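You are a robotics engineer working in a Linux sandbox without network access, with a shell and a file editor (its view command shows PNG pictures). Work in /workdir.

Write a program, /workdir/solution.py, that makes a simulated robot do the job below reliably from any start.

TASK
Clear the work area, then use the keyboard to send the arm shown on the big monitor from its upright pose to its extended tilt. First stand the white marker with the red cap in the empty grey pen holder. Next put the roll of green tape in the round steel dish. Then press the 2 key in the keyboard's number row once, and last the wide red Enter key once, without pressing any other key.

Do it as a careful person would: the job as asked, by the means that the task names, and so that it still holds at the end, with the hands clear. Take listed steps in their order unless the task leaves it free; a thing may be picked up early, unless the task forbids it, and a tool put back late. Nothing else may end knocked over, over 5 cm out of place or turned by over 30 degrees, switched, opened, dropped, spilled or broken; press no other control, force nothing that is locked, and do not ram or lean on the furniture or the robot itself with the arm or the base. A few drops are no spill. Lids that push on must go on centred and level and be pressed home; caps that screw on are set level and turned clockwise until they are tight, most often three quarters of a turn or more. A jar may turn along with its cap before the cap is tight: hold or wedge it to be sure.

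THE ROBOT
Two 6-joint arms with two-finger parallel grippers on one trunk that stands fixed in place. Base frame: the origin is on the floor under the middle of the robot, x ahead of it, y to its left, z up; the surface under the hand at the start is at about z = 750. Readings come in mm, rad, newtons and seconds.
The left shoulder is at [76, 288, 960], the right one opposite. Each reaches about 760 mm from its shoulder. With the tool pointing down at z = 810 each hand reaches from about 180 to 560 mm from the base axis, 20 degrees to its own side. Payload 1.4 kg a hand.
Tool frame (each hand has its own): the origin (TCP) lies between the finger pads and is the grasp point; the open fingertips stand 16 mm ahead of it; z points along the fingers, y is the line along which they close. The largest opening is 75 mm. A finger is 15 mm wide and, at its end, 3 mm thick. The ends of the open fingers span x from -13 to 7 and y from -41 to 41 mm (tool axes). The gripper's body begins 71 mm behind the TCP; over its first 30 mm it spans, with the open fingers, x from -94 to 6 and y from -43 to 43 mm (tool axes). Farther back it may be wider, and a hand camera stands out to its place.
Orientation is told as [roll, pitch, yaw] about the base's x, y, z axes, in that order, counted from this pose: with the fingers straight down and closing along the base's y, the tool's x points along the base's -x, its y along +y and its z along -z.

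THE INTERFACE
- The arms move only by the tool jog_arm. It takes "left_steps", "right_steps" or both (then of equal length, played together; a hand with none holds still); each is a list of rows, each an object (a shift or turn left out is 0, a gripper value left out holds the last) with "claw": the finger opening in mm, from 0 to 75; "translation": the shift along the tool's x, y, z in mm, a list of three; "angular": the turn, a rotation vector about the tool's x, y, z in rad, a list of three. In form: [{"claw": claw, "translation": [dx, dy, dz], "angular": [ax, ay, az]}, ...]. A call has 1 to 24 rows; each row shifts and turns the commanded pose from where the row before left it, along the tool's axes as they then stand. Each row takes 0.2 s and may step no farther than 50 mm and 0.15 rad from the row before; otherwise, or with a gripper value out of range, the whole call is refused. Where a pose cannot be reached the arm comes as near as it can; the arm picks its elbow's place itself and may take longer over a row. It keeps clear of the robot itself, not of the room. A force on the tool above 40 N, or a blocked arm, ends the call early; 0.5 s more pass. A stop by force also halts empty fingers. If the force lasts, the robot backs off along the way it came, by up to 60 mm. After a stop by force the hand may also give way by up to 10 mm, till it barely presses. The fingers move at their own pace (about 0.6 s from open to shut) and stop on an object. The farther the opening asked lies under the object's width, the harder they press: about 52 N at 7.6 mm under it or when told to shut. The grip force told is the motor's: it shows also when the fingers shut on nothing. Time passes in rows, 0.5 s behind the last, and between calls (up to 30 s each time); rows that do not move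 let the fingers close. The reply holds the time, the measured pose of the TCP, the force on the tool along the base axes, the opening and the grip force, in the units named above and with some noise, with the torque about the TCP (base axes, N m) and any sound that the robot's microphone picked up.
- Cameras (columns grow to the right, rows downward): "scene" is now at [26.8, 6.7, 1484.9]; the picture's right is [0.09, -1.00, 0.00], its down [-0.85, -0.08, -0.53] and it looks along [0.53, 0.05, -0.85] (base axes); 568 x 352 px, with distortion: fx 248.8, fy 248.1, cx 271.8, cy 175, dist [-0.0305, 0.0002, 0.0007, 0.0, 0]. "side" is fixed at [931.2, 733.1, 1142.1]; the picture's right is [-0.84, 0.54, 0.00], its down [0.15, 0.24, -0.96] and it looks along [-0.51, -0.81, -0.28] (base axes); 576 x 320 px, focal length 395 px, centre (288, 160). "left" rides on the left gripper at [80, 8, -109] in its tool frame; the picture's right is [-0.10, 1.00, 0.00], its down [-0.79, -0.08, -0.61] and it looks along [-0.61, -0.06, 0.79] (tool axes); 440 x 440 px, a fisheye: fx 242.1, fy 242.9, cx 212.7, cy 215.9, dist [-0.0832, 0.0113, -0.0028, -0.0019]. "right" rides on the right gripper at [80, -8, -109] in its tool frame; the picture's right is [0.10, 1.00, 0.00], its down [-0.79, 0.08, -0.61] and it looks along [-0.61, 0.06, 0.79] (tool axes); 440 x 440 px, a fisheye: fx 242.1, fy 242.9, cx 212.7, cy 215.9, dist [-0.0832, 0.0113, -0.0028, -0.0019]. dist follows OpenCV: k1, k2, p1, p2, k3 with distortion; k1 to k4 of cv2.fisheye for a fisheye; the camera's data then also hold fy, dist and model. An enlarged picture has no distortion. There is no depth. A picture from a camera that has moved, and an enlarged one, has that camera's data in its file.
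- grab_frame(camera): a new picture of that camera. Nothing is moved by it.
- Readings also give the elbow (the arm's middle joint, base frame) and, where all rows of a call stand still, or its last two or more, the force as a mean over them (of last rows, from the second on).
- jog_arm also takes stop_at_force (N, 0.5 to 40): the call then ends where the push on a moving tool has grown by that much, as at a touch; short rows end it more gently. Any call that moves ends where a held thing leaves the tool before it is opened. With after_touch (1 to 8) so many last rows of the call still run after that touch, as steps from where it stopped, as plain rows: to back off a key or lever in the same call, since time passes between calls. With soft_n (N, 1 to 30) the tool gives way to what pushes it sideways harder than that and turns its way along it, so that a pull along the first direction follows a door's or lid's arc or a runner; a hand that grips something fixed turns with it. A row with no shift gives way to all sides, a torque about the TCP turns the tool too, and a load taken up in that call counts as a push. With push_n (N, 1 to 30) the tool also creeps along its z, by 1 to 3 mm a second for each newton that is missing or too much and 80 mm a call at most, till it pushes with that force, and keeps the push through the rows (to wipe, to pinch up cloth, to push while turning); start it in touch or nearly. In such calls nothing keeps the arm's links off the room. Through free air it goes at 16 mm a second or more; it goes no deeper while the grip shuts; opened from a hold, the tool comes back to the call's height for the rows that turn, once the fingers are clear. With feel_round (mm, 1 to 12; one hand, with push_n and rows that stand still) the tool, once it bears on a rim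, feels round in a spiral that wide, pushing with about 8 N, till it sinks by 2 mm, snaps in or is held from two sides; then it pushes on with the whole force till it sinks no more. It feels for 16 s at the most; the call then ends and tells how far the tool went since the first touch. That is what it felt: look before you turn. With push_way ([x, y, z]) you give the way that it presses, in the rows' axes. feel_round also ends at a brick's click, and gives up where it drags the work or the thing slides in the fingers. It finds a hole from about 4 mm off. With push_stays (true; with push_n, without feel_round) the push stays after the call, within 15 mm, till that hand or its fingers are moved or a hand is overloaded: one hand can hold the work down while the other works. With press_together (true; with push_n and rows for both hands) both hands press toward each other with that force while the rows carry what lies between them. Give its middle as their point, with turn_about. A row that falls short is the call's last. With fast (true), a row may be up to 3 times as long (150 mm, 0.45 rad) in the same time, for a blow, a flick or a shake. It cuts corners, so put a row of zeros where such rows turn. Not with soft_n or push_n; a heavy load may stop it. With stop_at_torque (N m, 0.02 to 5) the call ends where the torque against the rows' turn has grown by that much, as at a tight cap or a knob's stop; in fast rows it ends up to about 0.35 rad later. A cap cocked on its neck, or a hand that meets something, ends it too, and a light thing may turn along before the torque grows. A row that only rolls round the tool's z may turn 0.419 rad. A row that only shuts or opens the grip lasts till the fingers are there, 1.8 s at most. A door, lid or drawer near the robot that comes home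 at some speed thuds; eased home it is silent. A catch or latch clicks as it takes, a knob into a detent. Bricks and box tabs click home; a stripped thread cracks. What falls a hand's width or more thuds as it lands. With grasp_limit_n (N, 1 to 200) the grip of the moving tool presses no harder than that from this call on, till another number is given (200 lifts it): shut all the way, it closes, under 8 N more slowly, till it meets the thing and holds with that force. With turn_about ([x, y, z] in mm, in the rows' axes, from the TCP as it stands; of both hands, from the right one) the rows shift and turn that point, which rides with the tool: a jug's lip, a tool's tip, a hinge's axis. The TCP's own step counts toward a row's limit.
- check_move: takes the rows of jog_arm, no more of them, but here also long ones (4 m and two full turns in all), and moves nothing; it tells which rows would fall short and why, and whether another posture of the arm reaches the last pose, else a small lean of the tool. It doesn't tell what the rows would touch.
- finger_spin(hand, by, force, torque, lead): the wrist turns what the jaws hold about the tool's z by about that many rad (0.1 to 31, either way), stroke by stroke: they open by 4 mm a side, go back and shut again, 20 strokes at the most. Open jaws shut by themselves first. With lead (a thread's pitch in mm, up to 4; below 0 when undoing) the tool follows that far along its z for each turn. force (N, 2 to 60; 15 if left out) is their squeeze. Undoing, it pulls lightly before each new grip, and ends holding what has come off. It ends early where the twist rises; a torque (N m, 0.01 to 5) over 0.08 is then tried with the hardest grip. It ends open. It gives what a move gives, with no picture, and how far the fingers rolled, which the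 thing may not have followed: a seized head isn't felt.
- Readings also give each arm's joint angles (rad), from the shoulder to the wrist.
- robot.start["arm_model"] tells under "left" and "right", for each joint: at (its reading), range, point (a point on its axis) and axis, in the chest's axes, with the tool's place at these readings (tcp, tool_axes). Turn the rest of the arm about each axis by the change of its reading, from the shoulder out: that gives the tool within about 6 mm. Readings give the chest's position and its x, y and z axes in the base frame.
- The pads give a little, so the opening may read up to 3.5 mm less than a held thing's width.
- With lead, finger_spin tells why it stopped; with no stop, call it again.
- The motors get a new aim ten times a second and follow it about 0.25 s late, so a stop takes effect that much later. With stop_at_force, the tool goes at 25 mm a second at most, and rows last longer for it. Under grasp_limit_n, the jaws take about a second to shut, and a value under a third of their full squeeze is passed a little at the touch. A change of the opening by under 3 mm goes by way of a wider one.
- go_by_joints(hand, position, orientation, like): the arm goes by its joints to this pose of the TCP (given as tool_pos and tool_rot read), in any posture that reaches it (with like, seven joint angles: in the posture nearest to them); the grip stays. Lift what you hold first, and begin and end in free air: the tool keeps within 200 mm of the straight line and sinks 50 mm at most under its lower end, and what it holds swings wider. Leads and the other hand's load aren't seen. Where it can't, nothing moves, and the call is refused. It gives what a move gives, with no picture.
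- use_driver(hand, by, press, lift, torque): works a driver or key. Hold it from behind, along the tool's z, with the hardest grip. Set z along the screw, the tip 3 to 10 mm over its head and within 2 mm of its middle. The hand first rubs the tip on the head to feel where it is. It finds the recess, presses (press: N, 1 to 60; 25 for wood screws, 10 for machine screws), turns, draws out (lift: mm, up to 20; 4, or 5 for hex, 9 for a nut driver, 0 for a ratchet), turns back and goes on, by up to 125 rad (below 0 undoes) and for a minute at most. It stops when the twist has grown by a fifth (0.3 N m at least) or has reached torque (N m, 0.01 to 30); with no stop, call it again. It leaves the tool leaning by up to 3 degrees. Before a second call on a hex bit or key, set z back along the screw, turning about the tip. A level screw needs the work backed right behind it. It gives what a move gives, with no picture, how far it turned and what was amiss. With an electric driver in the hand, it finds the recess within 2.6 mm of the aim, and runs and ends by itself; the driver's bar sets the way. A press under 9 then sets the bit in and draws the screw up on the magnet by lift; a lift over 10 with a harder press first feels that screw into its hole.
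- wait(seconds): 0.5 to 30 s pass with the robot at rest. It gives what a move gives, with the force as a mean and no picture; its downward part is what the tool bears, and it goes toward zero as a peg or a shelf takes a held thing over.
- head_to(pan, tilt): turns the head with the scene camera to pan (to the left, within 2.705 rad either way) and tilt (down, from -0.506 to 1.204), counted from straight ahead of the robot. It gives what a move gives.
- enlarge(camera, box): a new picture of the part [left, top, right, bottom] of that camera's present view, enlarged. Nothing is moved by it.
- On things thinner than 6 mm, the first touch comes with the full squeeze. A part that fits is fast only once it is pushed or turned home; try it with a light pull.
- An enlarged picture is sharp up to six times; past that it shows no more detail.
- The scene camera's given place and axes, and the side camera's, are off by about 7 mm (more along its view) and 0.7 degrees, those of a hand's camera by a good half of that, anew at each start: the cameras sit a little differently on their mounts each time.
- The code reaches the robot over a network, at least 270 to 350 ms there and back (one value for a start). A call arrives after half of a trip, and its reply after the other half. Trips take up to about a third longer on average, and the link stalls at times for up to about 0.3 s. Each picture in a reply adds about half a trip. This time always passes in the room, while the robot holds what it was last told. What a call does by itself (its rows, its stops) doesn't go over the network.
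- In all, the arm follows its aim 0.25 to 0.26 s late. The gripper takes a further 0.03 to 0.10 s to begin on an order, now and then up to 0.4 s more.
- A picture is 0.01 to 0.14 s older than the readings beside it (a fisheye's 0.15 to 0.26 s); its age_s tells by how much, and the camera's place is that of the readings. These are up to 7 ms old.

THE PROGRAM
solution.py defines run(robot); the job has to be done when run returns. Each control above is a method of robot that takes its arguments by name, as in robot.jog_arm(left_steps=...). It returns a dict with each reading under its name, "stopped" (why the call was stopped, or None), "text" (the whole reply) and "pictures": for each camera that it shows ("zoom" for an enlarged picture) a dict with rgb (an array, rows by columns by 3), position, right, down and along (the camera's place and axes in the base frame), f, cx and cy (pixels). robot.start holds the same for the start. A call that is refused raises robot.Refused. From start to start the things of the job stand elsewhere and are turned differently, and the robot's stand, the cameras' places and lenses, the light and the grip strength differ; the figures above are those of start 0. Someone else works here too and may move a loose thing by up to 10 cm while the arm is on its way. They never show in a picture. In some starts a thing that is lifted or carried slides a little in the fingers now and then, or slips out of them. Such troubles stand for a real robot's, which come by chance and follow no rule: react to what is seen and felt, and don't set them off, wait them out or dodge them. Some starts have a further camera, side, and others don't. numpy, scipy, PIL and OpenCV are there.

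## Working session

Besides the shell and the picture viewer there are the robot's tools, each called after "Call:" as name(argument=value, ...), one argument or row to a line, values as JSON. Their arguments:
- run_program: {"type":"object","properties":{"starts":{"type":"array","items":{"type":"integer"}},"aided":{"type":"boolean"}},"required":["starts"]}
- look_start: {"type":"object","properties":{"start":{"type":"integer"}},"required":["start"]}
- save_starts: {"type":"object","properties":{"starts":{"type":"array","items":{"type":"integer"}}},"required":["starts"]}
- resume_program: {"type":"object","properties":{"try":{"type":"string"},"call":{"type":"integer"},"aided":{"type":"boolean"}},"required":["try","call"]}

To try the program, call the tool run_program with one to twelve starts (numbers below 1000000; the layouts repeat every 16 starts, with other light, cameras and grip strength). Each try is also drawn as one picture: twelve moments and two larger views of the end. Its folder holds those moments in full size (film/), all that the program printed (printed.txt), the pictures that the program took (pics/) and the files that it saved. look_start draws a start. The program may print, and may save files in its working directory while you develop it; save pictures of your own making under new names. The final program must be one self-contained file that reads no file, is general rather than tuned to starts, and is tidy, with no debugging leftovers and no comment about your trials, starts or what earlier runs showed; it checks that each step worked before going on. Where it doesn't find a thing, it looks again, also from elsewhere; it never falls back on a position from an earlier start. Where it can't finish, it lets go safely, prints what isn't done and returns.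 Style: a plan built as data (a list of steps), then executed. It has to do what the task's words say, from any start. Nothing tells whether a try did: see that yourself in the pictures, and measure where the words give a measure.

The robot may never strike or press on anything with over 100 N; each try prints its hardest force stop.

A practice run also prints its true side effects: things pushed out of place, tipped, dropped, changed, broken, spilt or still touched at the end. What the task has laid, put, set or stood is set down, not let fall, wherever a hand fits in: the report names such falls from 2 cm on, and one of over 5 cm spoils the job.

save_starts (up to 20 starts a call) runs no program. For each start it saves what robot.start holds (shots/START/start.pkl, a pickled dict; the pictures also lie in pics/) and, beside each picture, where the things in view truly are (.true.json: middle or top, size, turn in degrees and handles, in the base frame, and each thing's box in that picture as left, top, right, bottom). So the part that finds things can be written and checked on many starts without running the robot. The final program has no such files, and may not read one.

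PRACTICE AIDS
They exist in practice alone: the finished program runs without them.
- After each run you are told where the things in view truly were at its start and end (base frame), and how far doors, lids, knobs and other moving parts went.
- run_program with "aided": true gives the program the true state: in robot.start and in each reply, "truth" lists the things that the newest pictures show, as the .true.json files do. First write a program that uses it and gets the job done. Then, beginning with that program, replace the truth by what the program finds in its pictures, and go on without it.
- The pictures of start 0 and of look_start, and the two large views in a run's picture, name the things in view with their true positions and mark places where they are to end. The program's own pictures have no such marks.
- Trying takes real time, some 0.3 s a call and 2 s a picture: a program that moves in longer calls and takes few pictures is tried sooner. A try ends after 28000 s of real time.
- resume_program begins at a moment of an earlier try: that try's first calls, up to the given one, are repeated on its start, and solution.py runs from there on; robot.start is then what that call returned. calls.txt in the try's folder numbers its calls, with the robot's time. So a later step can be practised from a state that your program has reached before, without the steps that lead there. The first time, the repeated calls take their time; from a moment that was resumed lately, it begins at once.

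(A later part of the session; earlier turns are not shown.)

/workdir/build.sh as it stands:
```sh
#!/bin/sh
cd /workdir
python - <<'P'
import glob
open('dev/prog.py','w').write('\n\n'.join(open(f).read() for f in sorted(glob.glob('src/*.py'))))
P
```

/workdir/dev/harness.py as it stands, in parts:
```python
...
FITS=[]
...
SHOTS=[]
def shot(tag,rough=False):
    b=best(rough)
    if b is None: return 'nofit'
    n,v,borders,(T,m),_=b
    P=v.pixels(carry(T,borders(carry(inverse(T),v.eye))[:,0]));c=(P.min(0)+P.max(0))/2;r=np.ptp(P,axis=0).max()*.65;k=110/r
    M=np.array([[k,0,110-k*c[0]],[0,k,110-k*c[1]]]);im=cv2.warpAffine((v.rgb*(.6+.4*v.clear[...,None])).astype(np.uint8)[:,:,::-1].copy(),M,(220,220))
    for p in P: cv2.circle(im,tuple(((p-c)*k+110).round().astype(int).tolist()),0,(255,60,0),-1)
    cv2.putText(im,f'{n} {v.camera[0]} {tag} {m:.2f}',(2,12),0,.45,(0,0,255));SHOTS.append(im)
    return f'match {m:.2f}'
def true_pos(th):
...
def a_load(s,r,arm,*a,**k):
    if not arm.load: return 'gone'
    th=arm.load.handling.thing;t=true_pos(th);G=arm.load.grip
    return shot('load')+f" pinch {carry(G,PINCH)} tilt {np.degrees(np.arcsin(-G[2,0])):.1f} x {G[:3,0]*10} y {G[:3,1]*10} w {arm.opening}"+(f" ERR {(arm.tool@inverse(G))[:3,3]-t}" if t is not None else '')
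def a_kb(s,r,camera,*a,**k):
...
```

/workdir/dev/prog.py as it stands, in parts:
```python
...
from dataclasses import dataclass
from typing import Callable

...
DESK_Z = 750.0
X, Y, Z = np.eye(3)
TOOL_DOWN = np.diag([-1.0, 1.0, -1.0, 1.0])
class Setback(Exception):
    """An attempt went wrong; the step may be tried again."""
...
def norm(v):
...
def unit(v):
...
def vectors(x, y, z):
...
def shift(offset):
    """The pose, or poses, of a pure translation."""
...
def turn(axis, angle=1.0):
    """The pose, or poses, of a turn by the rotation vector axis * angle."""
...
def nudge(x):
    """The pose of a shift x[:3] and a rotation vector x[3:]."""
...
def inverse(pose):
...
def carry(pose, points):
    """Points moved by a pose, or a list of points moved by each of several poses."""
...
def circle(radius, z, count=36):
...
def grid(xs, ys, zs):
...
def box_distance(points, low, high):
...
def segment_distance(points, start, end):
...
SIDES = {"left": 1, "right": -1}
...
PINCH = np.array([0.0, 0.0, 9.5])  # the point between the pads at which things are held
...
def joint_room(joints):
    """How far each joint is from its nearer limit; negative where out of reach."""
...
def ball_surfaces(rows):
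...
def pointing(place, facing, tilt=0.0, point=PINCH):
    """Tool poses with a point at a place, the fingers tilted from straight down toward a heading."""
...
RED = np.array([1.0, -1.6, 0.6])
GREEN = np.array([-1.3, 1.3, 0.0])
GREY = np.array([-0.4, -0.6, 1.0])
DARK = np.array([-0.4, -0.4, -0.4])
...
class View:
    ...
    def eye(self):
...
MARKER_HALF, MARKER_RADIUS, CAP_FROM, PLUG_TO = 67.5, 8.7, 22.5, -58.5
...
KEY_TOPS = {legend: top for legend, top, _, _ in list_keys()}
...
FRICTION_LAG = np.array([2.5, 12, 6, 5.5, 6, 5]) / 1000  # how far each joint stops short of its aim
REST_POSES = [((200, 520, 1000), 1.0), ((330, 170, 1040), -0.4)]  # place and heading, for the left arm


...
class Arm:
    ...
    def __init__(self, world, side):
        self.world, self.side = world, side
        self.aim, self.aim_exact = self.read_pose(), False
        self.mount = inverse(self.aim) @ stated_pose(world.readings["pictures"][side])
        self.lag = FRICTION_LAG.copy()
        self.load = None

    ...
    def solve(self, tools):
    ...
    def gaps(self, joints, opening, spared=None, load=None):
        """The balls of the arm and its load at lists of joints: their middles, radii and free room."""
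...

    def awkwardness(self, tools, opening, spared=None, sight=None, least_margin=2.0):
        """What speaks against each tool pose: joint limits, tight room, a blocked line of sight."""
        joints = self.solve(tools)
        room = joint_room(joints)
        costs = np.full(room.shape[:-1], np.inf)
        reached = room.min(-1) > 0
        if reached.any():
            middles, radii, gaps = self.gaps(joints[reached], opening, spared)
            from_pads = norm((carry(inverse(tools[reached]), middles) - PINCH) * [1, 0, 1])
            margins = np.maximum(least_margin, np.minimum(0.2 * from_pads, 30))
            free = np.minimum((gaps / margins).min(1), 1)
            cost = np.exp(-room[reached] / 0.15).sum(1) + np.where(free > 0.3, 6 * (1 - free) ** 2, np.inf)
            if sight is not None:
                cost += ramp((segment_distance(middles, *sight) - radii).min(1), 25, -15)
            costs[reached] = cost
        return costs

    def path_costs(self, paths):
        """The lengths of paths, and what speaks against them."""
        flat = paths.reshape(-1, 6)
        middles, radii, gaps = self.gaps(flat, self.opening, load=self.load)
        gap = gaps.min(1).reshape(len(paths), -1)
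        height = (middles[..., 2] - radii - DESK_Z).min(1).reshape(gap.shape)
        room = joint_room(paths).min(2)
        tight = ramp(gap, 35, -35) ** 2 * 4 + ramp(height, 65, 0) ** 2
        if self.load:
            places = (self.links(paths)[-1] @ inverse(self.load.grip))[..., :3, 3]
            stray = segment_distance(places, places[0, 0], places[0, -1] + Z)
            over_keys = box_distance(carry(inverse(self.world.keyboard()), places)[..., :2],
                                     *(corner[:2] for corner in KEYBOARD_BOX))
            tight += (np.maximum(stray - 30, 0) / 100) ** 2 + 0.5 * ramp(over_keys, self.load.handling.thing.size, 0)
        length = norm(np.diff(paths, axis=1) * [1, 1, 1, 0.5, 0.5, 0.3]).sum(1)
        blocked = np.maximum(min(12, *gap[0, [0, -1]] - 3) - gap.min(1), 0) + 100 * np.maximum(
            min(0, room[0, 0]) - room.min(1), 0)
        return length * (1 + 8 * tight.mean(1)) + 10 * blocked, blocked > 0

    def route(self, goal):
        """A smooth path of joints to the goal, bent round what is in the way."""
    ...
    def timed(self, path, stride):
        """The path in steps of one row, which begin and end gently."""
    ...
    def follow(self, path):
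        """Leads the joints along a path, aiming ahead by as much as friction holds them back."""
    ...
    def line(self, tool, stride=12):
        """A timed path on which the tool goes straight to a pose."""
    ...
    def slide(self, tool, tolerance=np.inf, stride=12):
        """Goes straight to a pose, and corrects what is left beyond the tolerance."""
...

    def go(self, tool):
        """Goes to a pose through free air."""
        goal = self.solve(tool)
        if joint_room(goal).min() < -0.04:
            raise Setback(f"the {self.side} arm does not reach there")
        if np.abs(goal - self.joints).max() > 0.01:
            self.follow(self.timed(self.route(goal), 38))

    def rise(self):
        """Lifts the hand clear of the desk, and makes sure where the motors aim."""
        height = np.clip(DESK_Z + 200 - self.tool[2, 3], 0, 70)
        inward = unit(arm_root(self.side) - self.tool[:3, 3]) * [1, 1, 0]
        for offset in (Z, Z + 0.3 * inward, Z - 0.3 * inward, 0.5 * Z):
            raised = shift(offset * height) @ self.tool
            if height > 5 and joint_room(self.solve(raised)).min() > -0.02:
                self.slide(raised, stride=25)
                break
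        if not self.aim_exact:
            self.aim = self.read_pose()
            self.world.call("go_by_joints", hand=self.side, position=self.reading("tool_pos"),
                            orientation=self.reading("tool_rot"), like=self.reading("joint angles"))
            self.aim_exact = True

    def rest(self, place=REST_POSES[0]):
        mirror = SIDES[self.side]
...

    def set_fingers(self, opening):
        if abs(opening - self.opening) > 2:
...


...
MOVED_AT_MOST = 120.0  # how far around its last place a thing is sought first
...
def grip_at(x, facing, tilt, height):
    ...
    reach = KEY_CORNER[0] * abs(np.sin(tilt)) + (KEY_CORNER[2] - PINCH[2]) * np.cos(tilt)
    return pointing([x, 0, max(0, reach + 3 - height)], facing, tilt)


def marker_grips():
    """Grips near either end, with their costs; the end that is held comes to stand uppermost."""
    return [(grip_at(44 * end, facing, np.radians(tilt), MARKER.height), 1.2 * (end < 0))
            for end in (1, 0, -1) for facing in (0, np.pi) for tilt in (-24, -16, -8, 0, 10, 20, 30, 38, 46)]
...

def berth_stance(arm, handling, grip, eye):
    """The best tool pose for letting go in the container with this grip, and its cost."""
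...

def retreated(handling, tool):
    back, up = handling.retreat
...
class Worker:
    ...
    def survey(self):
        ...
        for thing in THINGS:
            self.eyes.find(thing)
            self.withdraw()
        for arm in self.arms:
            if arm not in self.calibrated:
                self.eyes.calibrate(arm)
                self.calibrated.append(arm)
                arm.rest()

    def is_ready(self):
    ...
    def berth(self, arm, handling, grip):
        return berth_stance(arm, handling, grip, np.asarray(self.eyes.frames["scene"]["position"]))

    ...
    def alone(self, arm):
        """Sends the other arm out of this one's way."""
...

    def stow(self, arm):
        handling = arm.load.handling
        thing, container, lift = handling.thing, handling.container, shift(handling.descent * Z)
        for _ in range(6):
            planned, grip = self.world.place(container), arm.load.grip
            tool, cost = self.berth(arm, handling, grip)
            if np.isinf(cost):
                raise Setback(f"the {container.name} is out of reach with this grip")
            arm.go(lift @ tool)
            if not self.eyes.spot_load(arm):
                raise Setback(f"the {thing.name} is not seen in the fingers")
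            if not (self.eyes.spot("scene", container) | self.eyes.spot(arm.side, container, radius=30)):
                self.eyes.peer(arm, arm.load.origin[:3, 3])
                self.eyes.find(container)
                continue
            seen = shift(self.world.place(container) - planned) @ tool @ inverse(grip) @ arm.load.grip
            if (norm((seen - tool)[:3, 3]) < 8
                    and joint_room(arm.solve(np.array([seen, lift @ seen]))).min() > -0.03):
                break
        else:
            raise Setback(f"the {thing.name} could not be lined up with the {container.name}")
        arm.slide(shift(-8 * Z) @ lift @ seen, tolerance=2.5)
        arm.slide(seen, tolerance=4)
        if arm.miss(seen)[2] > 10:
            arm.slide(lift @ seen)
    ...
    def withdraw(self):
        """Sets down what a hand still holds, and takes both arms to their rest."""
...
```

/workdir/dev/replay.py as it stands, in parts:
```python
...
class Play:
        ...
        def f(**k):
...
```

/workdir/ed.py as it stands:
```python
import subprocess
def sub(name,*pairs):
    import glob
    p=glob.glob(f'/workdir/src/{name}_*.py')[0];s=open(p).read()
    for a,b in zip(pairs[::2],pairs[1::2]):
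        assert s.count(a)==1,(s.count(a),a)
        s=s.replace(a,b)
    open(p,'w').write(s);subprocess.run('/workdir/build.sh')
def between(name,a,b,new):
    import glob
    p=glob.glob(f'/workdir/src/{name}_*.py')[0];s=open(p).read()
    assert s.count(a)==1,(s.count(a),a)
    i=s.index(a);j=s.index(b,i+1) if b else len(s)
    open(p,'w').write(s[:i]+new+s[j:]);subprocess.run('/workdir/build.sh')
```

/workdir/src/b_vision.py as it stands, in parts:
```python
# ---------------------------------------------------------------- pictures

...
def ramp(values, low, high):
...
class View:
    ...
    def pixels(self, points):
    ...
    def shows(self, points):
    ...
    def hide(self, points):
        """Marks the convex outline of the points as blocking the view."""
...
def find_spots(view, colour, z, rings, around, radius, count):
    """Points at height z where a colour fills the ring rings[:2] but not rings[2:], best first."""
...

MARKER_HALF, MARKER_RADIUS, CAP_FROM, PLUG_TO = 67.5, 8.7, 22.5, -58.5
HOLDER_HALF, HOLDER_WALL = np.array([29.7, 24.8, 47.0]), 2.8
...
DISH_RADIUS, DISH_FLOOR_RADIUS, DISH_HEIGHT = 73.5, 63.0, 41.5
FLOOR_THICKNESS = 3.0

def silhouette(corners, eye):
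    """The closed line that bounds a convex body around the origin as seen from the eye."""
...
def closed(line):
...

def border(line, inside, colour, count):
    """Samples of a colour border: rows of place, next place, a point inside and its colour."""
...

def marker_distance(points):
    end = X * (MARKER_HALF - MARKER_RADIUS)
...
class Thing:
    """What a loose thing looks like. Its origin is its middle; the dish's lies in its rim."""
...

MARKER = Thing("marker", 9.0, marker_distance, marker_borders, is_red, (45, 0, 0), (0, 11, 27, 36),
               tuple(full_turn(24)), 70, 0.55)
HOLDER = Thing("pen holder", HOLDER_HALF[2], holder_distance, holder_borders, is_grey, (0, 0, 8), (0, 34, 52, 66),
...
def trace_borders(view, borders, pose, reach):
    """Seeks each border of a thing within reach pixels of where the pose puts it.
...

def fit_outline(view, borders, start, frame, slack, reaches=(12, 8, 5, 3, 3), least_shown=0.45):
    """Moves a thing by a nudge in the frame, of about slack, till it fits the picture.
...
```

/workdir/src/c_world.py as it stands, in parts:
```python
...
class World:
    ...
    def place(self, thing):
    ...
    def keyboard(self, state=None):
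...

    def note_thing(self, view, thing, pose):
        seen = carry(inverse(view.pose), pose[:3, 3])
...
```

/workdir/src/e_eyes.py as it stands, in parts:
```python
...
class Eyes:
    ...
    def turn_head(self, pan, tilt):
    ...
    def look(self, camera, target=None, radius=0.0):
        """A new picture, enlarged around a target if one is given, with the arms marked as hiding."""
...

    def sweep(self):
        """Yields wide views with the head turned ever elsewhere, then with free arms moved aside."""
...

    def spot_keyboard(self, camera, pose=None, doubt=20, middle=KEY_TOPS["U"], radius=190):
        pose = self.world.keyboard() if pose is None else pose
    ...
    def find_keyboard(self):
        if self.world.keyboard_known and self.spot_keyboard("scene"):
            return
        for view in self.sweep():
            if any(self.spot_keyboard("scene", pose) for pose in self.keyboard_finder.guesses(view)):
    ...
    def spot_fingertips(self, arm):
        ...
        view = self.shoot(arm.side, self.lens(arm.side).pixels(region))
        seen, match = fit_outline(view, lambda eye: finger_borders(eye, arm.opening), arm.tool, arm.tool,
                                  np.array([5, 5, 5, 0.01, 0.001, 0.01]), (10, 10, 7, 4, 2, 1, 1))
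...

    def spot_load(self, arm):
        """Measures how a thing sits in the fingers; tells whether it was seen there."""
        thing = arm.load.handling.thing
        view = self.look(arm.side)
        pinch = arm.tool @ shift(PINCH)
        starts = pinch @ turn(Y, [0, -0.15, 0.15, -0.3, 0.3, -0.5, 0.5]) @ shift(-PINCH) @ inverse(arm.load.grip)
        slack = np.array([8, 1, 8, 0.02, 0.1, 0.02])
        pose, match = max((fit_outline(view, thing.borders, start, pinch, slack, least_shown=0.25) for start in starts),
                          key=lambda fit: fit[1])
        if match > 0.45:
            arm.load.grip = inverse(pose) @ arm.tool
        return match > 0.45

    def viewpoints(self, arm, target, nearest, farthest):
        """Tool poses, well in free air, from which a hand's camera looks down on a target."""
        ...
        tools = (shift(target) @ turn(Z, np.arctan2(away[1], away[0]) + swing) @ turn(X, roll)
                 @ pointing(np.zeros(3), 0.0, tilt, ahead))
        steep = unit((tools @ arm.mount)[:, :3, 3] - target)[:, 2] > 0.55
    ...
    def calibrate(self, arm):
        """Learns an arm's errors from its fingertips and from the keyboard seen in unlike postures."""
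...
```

View /workdir/pics/m.png

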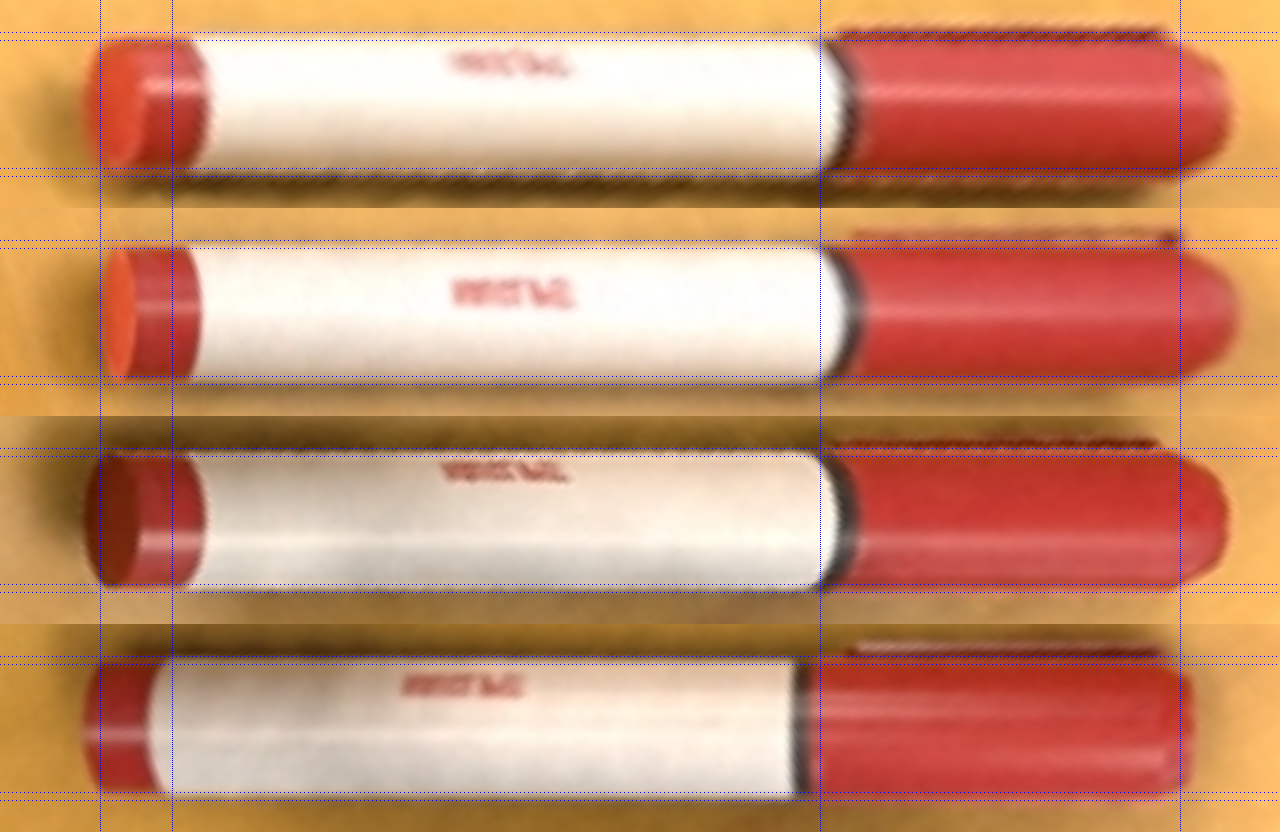

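```bash
cd /workdir && python - <<'E'
from ed import *
between('b','MARKER_HALF, MARKER_RADIUS','FLOOR_THICKNESS','''MARKER_HALF, MARKER_RADIUS, CAP_FROM, PLUG_TO = 67.5, 8.7, 22.0, -58.3
MARKER_PROFILE = [(-67.5, 7.6), (-66.5, 8.2), (64.5, 9.0), (67.5, 7.4)]  # x and radius
HOLDER_HALF, HOLDER_WALL = np.array([29.7, 24.8, 47.0]), 2.8
TAPE_RADIUS, TAPE_HALF, CORE_RADIUS = 30.7, 9.5, 20.0
DISH_RADIUS, DISH_FLOOR_RADIUS, DISH_HEIGHT = 74.7, 63.0, 41.5
''')
between('b','def border(line','def marker_distance','''def border(eye, line, inside, colour, spacing=3.0):
    """A colour border in samples that the eye sees evenly spaced.

    Each holds its place, a place farther along, a point on the inner side and the colour there.
    """
    run = np.r_[0, np.cumsum(norm(np.diff(unit(line - eye), axis=0)))] * norm(eye)
    marks = np.arange(spacing / 2, run[-1] - 0.3, spacing)
    places = [np.transpose([np.interp(marks + step, run, part) for part in line.T]) for step in (0, 0.3)]
    return np.stack(np.broadcast_arrays(*places, inside, colour), 1)


def rounded_box(half, radius, z):
    arc = carry(turn(Z, np.pi / 16), circle(radius, z, 16))
    return arc + np.sign(arc) * [half[0] - radius, half[1] - radius, 0]


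def marker_borders(eye):
    body = np.vstack([circle(radius, x, 16)[:, ::-1] for x, radius in MARKER_PROFILE])
    outline = border(eye, silhouette(body, eye), ORIGIN, RED, 2.5)
    outline[(PLUG_TO < outline[:, 0, 0]) & (outline[:, 0, 0] < CAP_FROM), 3] = GREY
    facing = np.arctan2(eye[2], eye[1]) + np.linspace(-0.9, 0.9, 7)
    arc = MARKER_RADIUS * vectors(0, np.cos(facing), np.sin(facing))
    seams = [border(eye, arc + X * x, X * np.sign(x) * 150, RED, 1.5)
             for x in (CAP_FROM, PLUG_TO) if norm(eye[1:]) > 1.5 * MARKER_RADIUS]
    return np.concatenate([outline, *seams])


def holder_borders(eye):
    top = HOLDER_HALF[2]
    body = np.vstack([rounded_box(HOLDER_HALF, 6, z) for z in (top, -top)])
    outline = border(eye, silhouette(body, eye), ORIGIN, GREY, 4)
    mouth = border(eye, closed(rounded_box(HOLDER_HALF - HOLDER_WALL, 3.5, top)), Z * top, DARK, 4)
    return np.concatenate([outline[outline[:, 0, 2] > -30], mouth])  # its foot mirrors the desk


def tape_borders(eye):
    body = np.vstack([circle(TAPE_RADIUS, z) for z in (TAPE_HALF, -TAPE_HALF)])
    cores = [border(eye, closed(circle(CORE_RADIUS, z)), Z * z, -GREEN)
             for z in (TAPE_HALF, -TAPE_HALF) if eye[2] / z > 2]
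    return np.concatenate([border(eye, silhouette(body, eye), ORIGIN, GREEN), *cores])


def dish_borders(eye):
    return border(eye, closed(circle(DISH_RADIUS, 0, 72)), ORIGIN, GREY, 5)


def finger_borders(eye, opening):
    """The outlines of the two fingertips, in the tool's frame."""
    tip = np.vstack([grid([7, -7], [-2, 1], 16), grid([7, -22], [-2, 5], -6)])
    outlines = []
    for sign in (1, -1):
        middle = Y * sign * (opening / 2 + 2)
        outline = border(eye, silhouette(tip * [1, sign, 1], eye - middle) + middle, middle, DARK + GREY, 0.7)
        outlines.append(outline[outline[:, 0, 2] > -4])
    return np.concatenate(outlines)


''')
sub('a','X, Y, Z = np.eye(3)','ORIGIN, X, Y, Z = np.eye(4, 3, -1)','from typing import Callable','from typing import Callable, NamedTuple')
between('b','def fit_outline','# ------','''class Fit(NamedTuple):
    pose: np.ndarray
    match: float = 0.0    # the share of the visible border samples that agree with the pose
    support: float = 0.0  # how many more of them agree than disagree


def fit_outline(view, borders, start, frame, slack, reaches=(12, 8, 5, 3, 3), least_shown=0.45):
    """Moves a thing by a nudge in the frame, of about slack, till its borders fit the picture."""
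    def posed(x):
        return frame @ nudge(x * slack) @ inverse(frame) @ start

    scale = view.scale(start[:3, 3])
    x = np.zeros(6)
    for reach in reaches:
        reach = max(4, round(reach * scale))
        points, normals, seen_at, clarity, shown = trace_borders(view, borders, posed(x), reach)
        if shown < least_shown:
            return Fit(start)
        trials = x + 0.01 * np.eye(7, 6, -1)
        drawn_at = (view.pixels(carry(posed(trials), points)) * normals).sum(-1)
        slopes = (drawn_at[1:] - drawn_at[0]).T / 0.01
        target = seen_at - drawn_at[0] + slopes @ x
        for tolerance in reach * np.array([1, 0.5, 0.3, 0.2]):
            weighted = slopes.T * clarity / (1 + ((target - slopes @ x) / tolerance) ** 2) ** 2
            x = np.linalg.solve(weighted @ slopes + np.eye(6) * (reach / 2) ** 2, weighted @ target)
    if np.abs(x).max() > 4:
        return Fit(start)
    agreement = clarity * (np.abs(target - slopes @ x) < max(1.3, scale))
    return Fit(posed(x), agreement.mean(), np.sum(2 * agreement - 1))


def find_resting(view, thing, around, radius, surface_z):
    """The pose of a thing that rests within radius of a point, or None."""
    slack = np.array([20, 20, 12, 0, 0, 0.3])
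    z = surface_z + thing.height
    best = Fit(None, thing.least_match)
    for spot in find_spots(view, thing.colour, z + thing.spot[2], thing.rings, around, radius, 4):
        starts = shift(spot) @ turn(Z, thing.headings) @ shift(np.negative(thing.spot))
        rough = [fit_outline(view, thing.borders, start, start, slack, (16, 10, 6)) for start in starts]
        for start, _, _ in sorted(rough, key=lambda fit: -fit.match)[:3]:
            fit = fit_outline(view, thing.borders, start, start, slack)
            if fit.match > best.match and abs(fit.pose[2, 3] - z) < 45:
                best = fit
        if best.match > thing.least_match + 0.2:
            break
    return best.pose


''')
sub('b','Thing("marker", 9.0,','Thing("marker", MARKER_RADIUS,')
sub('d','''REST_POSES = [((200, 520, 1000), 1.0), ((330, 170, 1040), -0.4)]  # place and heading, for the left arm
''','''REST_POSTURES = np.array([[1.0, 0.13, 1.6, 1.4, 0, 0], [-0.1, 0.55, 1.0, 1.4, 0, 0]])  # aside, and ahead
''')
between('d','    def go(self','    def rise','''    def travel(self, goal):
        """Brings the joints to a goal through free air."""
        if joint_room(goal).min() < -0.04:
            raise Setback(f"the {self.side} arm does not reach there")
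        if np.abs(goal - self.joints).max() > 0.01:
            self.follow(self.timed(self.route(goal), 38))

    def go(self, tool):
        self.travel(self.solve(tool))

''')
between('d','    def rest(self','    def set_fingers','''    def rest(self, posture=0):
        if np.abs(self.rests[posture] - self.joints).max() > 0.1 or not self.aim_exact:
            self.rise()
            self.travel(self.rests[posture])

    def rest_clear_of(self, sight):
        self.rest((self.hiding(self.rests, sight) + [0, 0.2]).argmin())

''')
sub('d','''        self.lag = FRICTION_LAG.copy()
''','''        self.rests = REST_POSTURES * [SIDES[side], 1, 1, 1, 1, 1]
        self.lag = FRICTION_LAG.copy()
''','''    def awkwardness(self, tools, opening, spared=None, sight=None, least_margin=2.0):
        """What speaks against each tool pose: joint limits, tight room, a blocked line of sight."""''','''    def hiding(self, joints, sight):
        """How much the arm blocks a line of sight at lists of joints, from 0 to 1."""
        middles, radii, _ = self.gaps(joints, self.opening)
        return ramp((segment_distance(middles, *sight) - radii).min(1), 35, -15)

    def awkwardness(self, tools, opening, spared=None, least_margin=2.0):
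        """What speaks against each tool pose: joints near their limits and tight room."""''','''            cost = np.exp(-room[reached] / 0.15).sum(1) + np.where(free > 0.3, 6 * (1 - free) ** 2, np.inf)
            if sight is not None:
                cost += ramp((segment_distance(middles, *sight) - radii).min(1), 25, -15)
            costs[reached] = cost
''','''            costs[reached] = np.exp(-room[reached] / 0.15).sum(1) + np.where(free > 0.3, 6 * (1 - free) ** 2, np.inf)
''')
between('e','    def sweep','    def spot_keyboard','''    def free_arms(self):
        return [] if any(arm.load for arm in self.arms.values()) else list(self.arms.values())

    def sight(self, target):
        return np.asarray(self.frames["scene"]["position"]), target

    def clear_sight(self, target):
        for arm in self.free_arms():
            arm.rest_clear_of(self.sight(target))

    def sweep(self):
        """Yields wide views with the head turned ever elsewhere, then with the arms elsewhere too."""
        for posture in range(len(REST_POSTURES)):
            for arm in self.free_arms():
                arm.rest(posture)
            for pan in (0.0, -0.9, 0.9):
                yield self.turn_head(pan, 0.95)

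    def look_past_load(self, camera, target=None, radius=0.0):
        view = self.look(camera, target, radius)
        for arm in self.arms.values():
            if arm.load:
                view.hide(carry(arm.tool @ inverse(arm.load.grip), ball_surfaces(arm.load.handling.shape)))
        return view

    def spot(self, camera, thing, around=None, radius=MOVED_AT_MOST):
        """Looks for a resting thing near a place, or else its last one; tells whether it was seen."""
        around = self.world.place(thing) if around is None else around
        view = self.look_past_load(camera, around, thing.size + radius)
        pose = find_resting(view, thing, around, radius + norm(np.array(thing.spot)), around[2] - thing.height)
        if pose is not None:
            self.world.note_thing(view, thing, pose)
        return pose is not None

    def find(self, thing):
        """Finds a thing with the head's camera, wherever it is."""
        if thing in self.world.headings:
            self.clear_sight(self.world.place(thing))
            if self.spot("scene", thing):
                return
        z = DESK_Z + thing.height
        for view in self.sweep():
            spots = find_spots(view, thing.colour, z + thing.spot[2], thing.rings, ORIGIN, 950, 6)
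            if any(self.spot("scene", thing, np.append(spot[:2], z), 50) for spot in spots):
                return
        raise Setback(f"the {thing.name} is not to be seen")

    def glance(self, arm, thing):
        """Shifts a hand a little, so that its camera sees a thing past the fingers and their load."""
        view = self.look_past_load(arm.side)
        offsets = np.vstack([circle(radius, 15, 12) for radius in (60, 100)])
        shown = view.shows(self.world.place(thing) + circle(thing.size / 2, thing.height) - offsets[:, None]).mean(1)
        tools = shift(offsets) @ arm.tool
        costs = arm.awkwardness(tools, arm.opening) - 4 * shown + norm(offsets) / 100
        if np.isfinite(costs.min()):
            arm.go(tools[costs.argmin()])
        return self.spot(arm.side, thing)

''')
sub('e','''        if self.world.keyboard_known and self.spot_keyboard("scene"):
            return
''','''        if self.world.keyboard_known:
            self.clear_sight(carry(self.world.keyboard(), KEY_TOPS["U"]))
            if self.spot_keyboard("scene"):
                return
''','seen, match = fit_outline','seen, match, _ = fit_outline','pointing(np.zeros(3)','pointing(ORIGIN')
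between('e','    def spot_load','    def viewpoints','''    def spot_load(self, arm):
        """Measures how a thing sits in the fingers, by the camera that sees more of it."""
        thing, pinch = arm.load.handling.thing, arm.tool @ shift(PINCH)
        starts = pinch @ turn(Y, [0, -0.15, 0.15, -0.3, 0.3, -0.5, 0.5]) @ shift(-PINCH) @ inverse(arm.load.grip)
        fits = []
        for camera, slack in ((arm.side, [8, 1, 8, 0.02, 0.1, 0.02]), ("scene", [6, 3, 6, 0.02, 0.1, 0.02])):
            view = self.look(camera, starts[0, :3, 3], thing.size + 25)
            fits += [fit_outline(view, thing.borders, start, pinch, np.array(slack), least_shown=0.3) for start in starts]
        best = max(fits, key=lambda fit: fit.support)
        if best.support > 15:
            arm.load.grip = inverse(best.pose) @ arm.tool
        return best.support > 15

''')
between('f','def berth_stance','def retreated','''def berth_stance(arm, handling, grip, sight):
    """The best tool pose for letting go in the container with this grip, and its cost."""
    berths, costs = handling.berths(grip)
    tools = arm.world.pose(handling.container) @ berths @ grip
    costs = costs + arm.awkwardness(tools, handling.opening, handling.thing)
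    usable = np.isfinite(costs)
    if usable.any():
        hovers = shift(handling.descent * Z) @ tools[usable]
        for poses in (hovers, retreated(handling, tools[usable])):
            costs[usable] += 0.6 * arm.awkwardness(poses, handling.opening, handling.thing)
        costs[usable] += arm.hiding(np.nan_to_num(arm.solve(hovers)), sight)
    return tools[np.unravel_index(costs.argmin(), costs.shape)], costs.min()


''')
sub('f','np.asarray(self.eyes.frames["scene"]["position"]))','self.eyes.sight(self.world.place(handling.container)))',
'reach + 3 - height','reach + 2 - height',
'''            self.eyes.find(thing)
            self.withdraw()
        for arm in self.arms:
            if arm not in self.calibrated:
                self.eyes.calibrate(arm)
                self.calibrated.append(arm)
                arm.rest()
''','''            self.eyes.find(thing)
        for arm in self.arms:
            if arm not in self.calibrated:
                self.eyes.calibrate(self.alone(arm))
                self.calibrated.append(arm)
''','''            self.eyes.find(thing)
            self.withdraw()
        for thing in''','''            self.eyes.find(thing)
        for thing in''','1.2 * (end < 0))','1.2 * (end < 0) + (max(tilt - 30, 0) / 12) ** 2)')
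between('f','    def stow','        arm.slide(shift(-8','''    def stow(self, arm):
        handling = arm.load.handling
        thing, container, lift = handling.thing, handling.container, shift(handling.descent * Z)
        for _ in range(6):
            planned, grip = self.world.place(container), arm.load.grip
            tool, cost = self.berth(arm, handling, grip)
            if np.isinf(cost):
                raise Setback(f"the {container.name} is out of reach with this grip")
            arm.go(lift @ tool)
            if not (self.eyes.spot("scene", container) | self.eyes.spot(arm.side, container, radius=30)):
                if not self.eyes.glance(arm, container):
                    self.eyes.find(container)
            moved = self.world.place(container) - planned
            if norm(moved) > 8:
                continue
            arm.go(lift @ tool)
            self.eyes.spot_load(arm)
            seen = shift(moved) @ tool @ inverse(grip) @ arm.load.grip
            slid = carry(grip @ inverse(arm.load.grip), handling.shape[:, :3]) - handling.shape[:, :3]
            if norm(slid).max() < 7 and joint_room(arm.solve(np.array([seen, lift @ seen]))).min() > -0.03:
                break
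        else:
            raise Setback(f"the {thing.name} could not be lined up with the {container.name}")
''')
sub('d','if np.abs(goal - self.joints).max() > 0.01:','if np.abs(goal - self.joints).max() > 0.025:')
s=open('dev/harness.py').read()
s=s.replace("n,v,borders,(T,m),_=b","n,v,borders,(T,m,su),_=b").replace("return f'match {m:.2f}'","return f'{v.camera[0]} match {m:.2f} sup {su:.0f}'")
s=s.replace('''def shot(tag,rough=False):
    b=best(rough)''','''def shot(tag,rough=False,b=None):
    b=b or best(rough)''').replace("return shot('load')+","return ' | '.join(shot('load',b=max(F,key=lambda f:f[3][2])) for F in(FITS[-14:-7],FITS[-7:]))+")
open('dev/harness.py','w').write(s)
E
cd dev && python replay.py ../runs/006_start11 | tail -3; grep -E "spot " ../pics/diag.txt | cut -c1-120 | head -14
```

```text
Done: find the things and calibrate the arms
diverged at 67: jog_arm
[12 15s] spot scene marker [502.  121.  758.7] 50 -> False s match 0.43 sup -20
[13 15s] spot scene marker [565.  385.  758.7] 50 -> False s match 0.49 sup -3
[14 15s] spot scene marker [ 451.  -377.   758.7] 50 -> True s match 0.94 sup 108 at [ 411.  -357.5  758.7] h -24 ERR [-
[19 22s] spot scene pen holder [472. 799. 797.] 50 -> False s match 0.25 sup -31
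[20 22s] spot scene pen holder [634. 346. 797.] 50 -> False s match 0.31 sup -35
[23 26s] spot scene pen holder [ 391. -257.  797.] 50 -> True s match 0.81 sup 56 at [ 390.9 -266.7  797. ] h 141 ERR [-
[26 29s] spot scene tape [658.  -59.  759.5] 50 -> True s match 0.98 sup 98 at [648.4 -56.5 773.4] h -1 ERR [ 2.4 -9.5 -
[29 31s] spot scene dish [727.  202.  791.5] 50 -> True s match 0.85 sup 56 at [726.5 198.  791.5] h 3 ERR [ -0.5 -10.  
```

```bash
cd /workdir && python - <<'E'
from ed import *
sub('b','70, 0.55)','70, 0.62)')
sub('c','''    def note_thing(''','''    def beside_keyboard(self, points):
        """How far points are from the keyboard as seen from above; negative over it."""
        return box_distance(carry(inverse(self.keyboard()), points)[..., :2], *np.array(KEYBOARD_BOX)[:, :2])

    def note_thing(''')
sub('d','''            over_keys = box_distance(carry(inverse(self.world.keyboard()), places)[..., :2],
                                     *(corner[:2] for corner in KEYBOARD_BOX))
            tight += (np.maximum(stray - 30, 0) / 100) ** 2 + 0.5 * ramp(over_keys, self.load.handling.thing.size, 0)
''','''            over_keys = ramp(self.world.beside_keyboard(places), self.load.handling.thing.size, 0)
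            tight += (np.maximum(stray - 30, 0) / 100) ** 2 + 0.5 * over_keys
''')
sub('e','''        if pose is not None:
            self.world.note_thing(view, thing, pose)
        return pose is not None
''','''        if pose is None or self.world.beside_keyboard(pose[:3, 3]) < 0:
            return False
        self.world.note_thing(view, thing, pose)
        return True
''','''            if any(self.spot("scene", thing, np.append(spot[:2], z), 50) for spot in spots):
''','''            if any(self.spot("scene", thing, np.append(spot[:2], z), 50)
                   for spot in spots if self.world.beside_keyboard(spot) > 0):
''')
E
```

```text
(no output)
```

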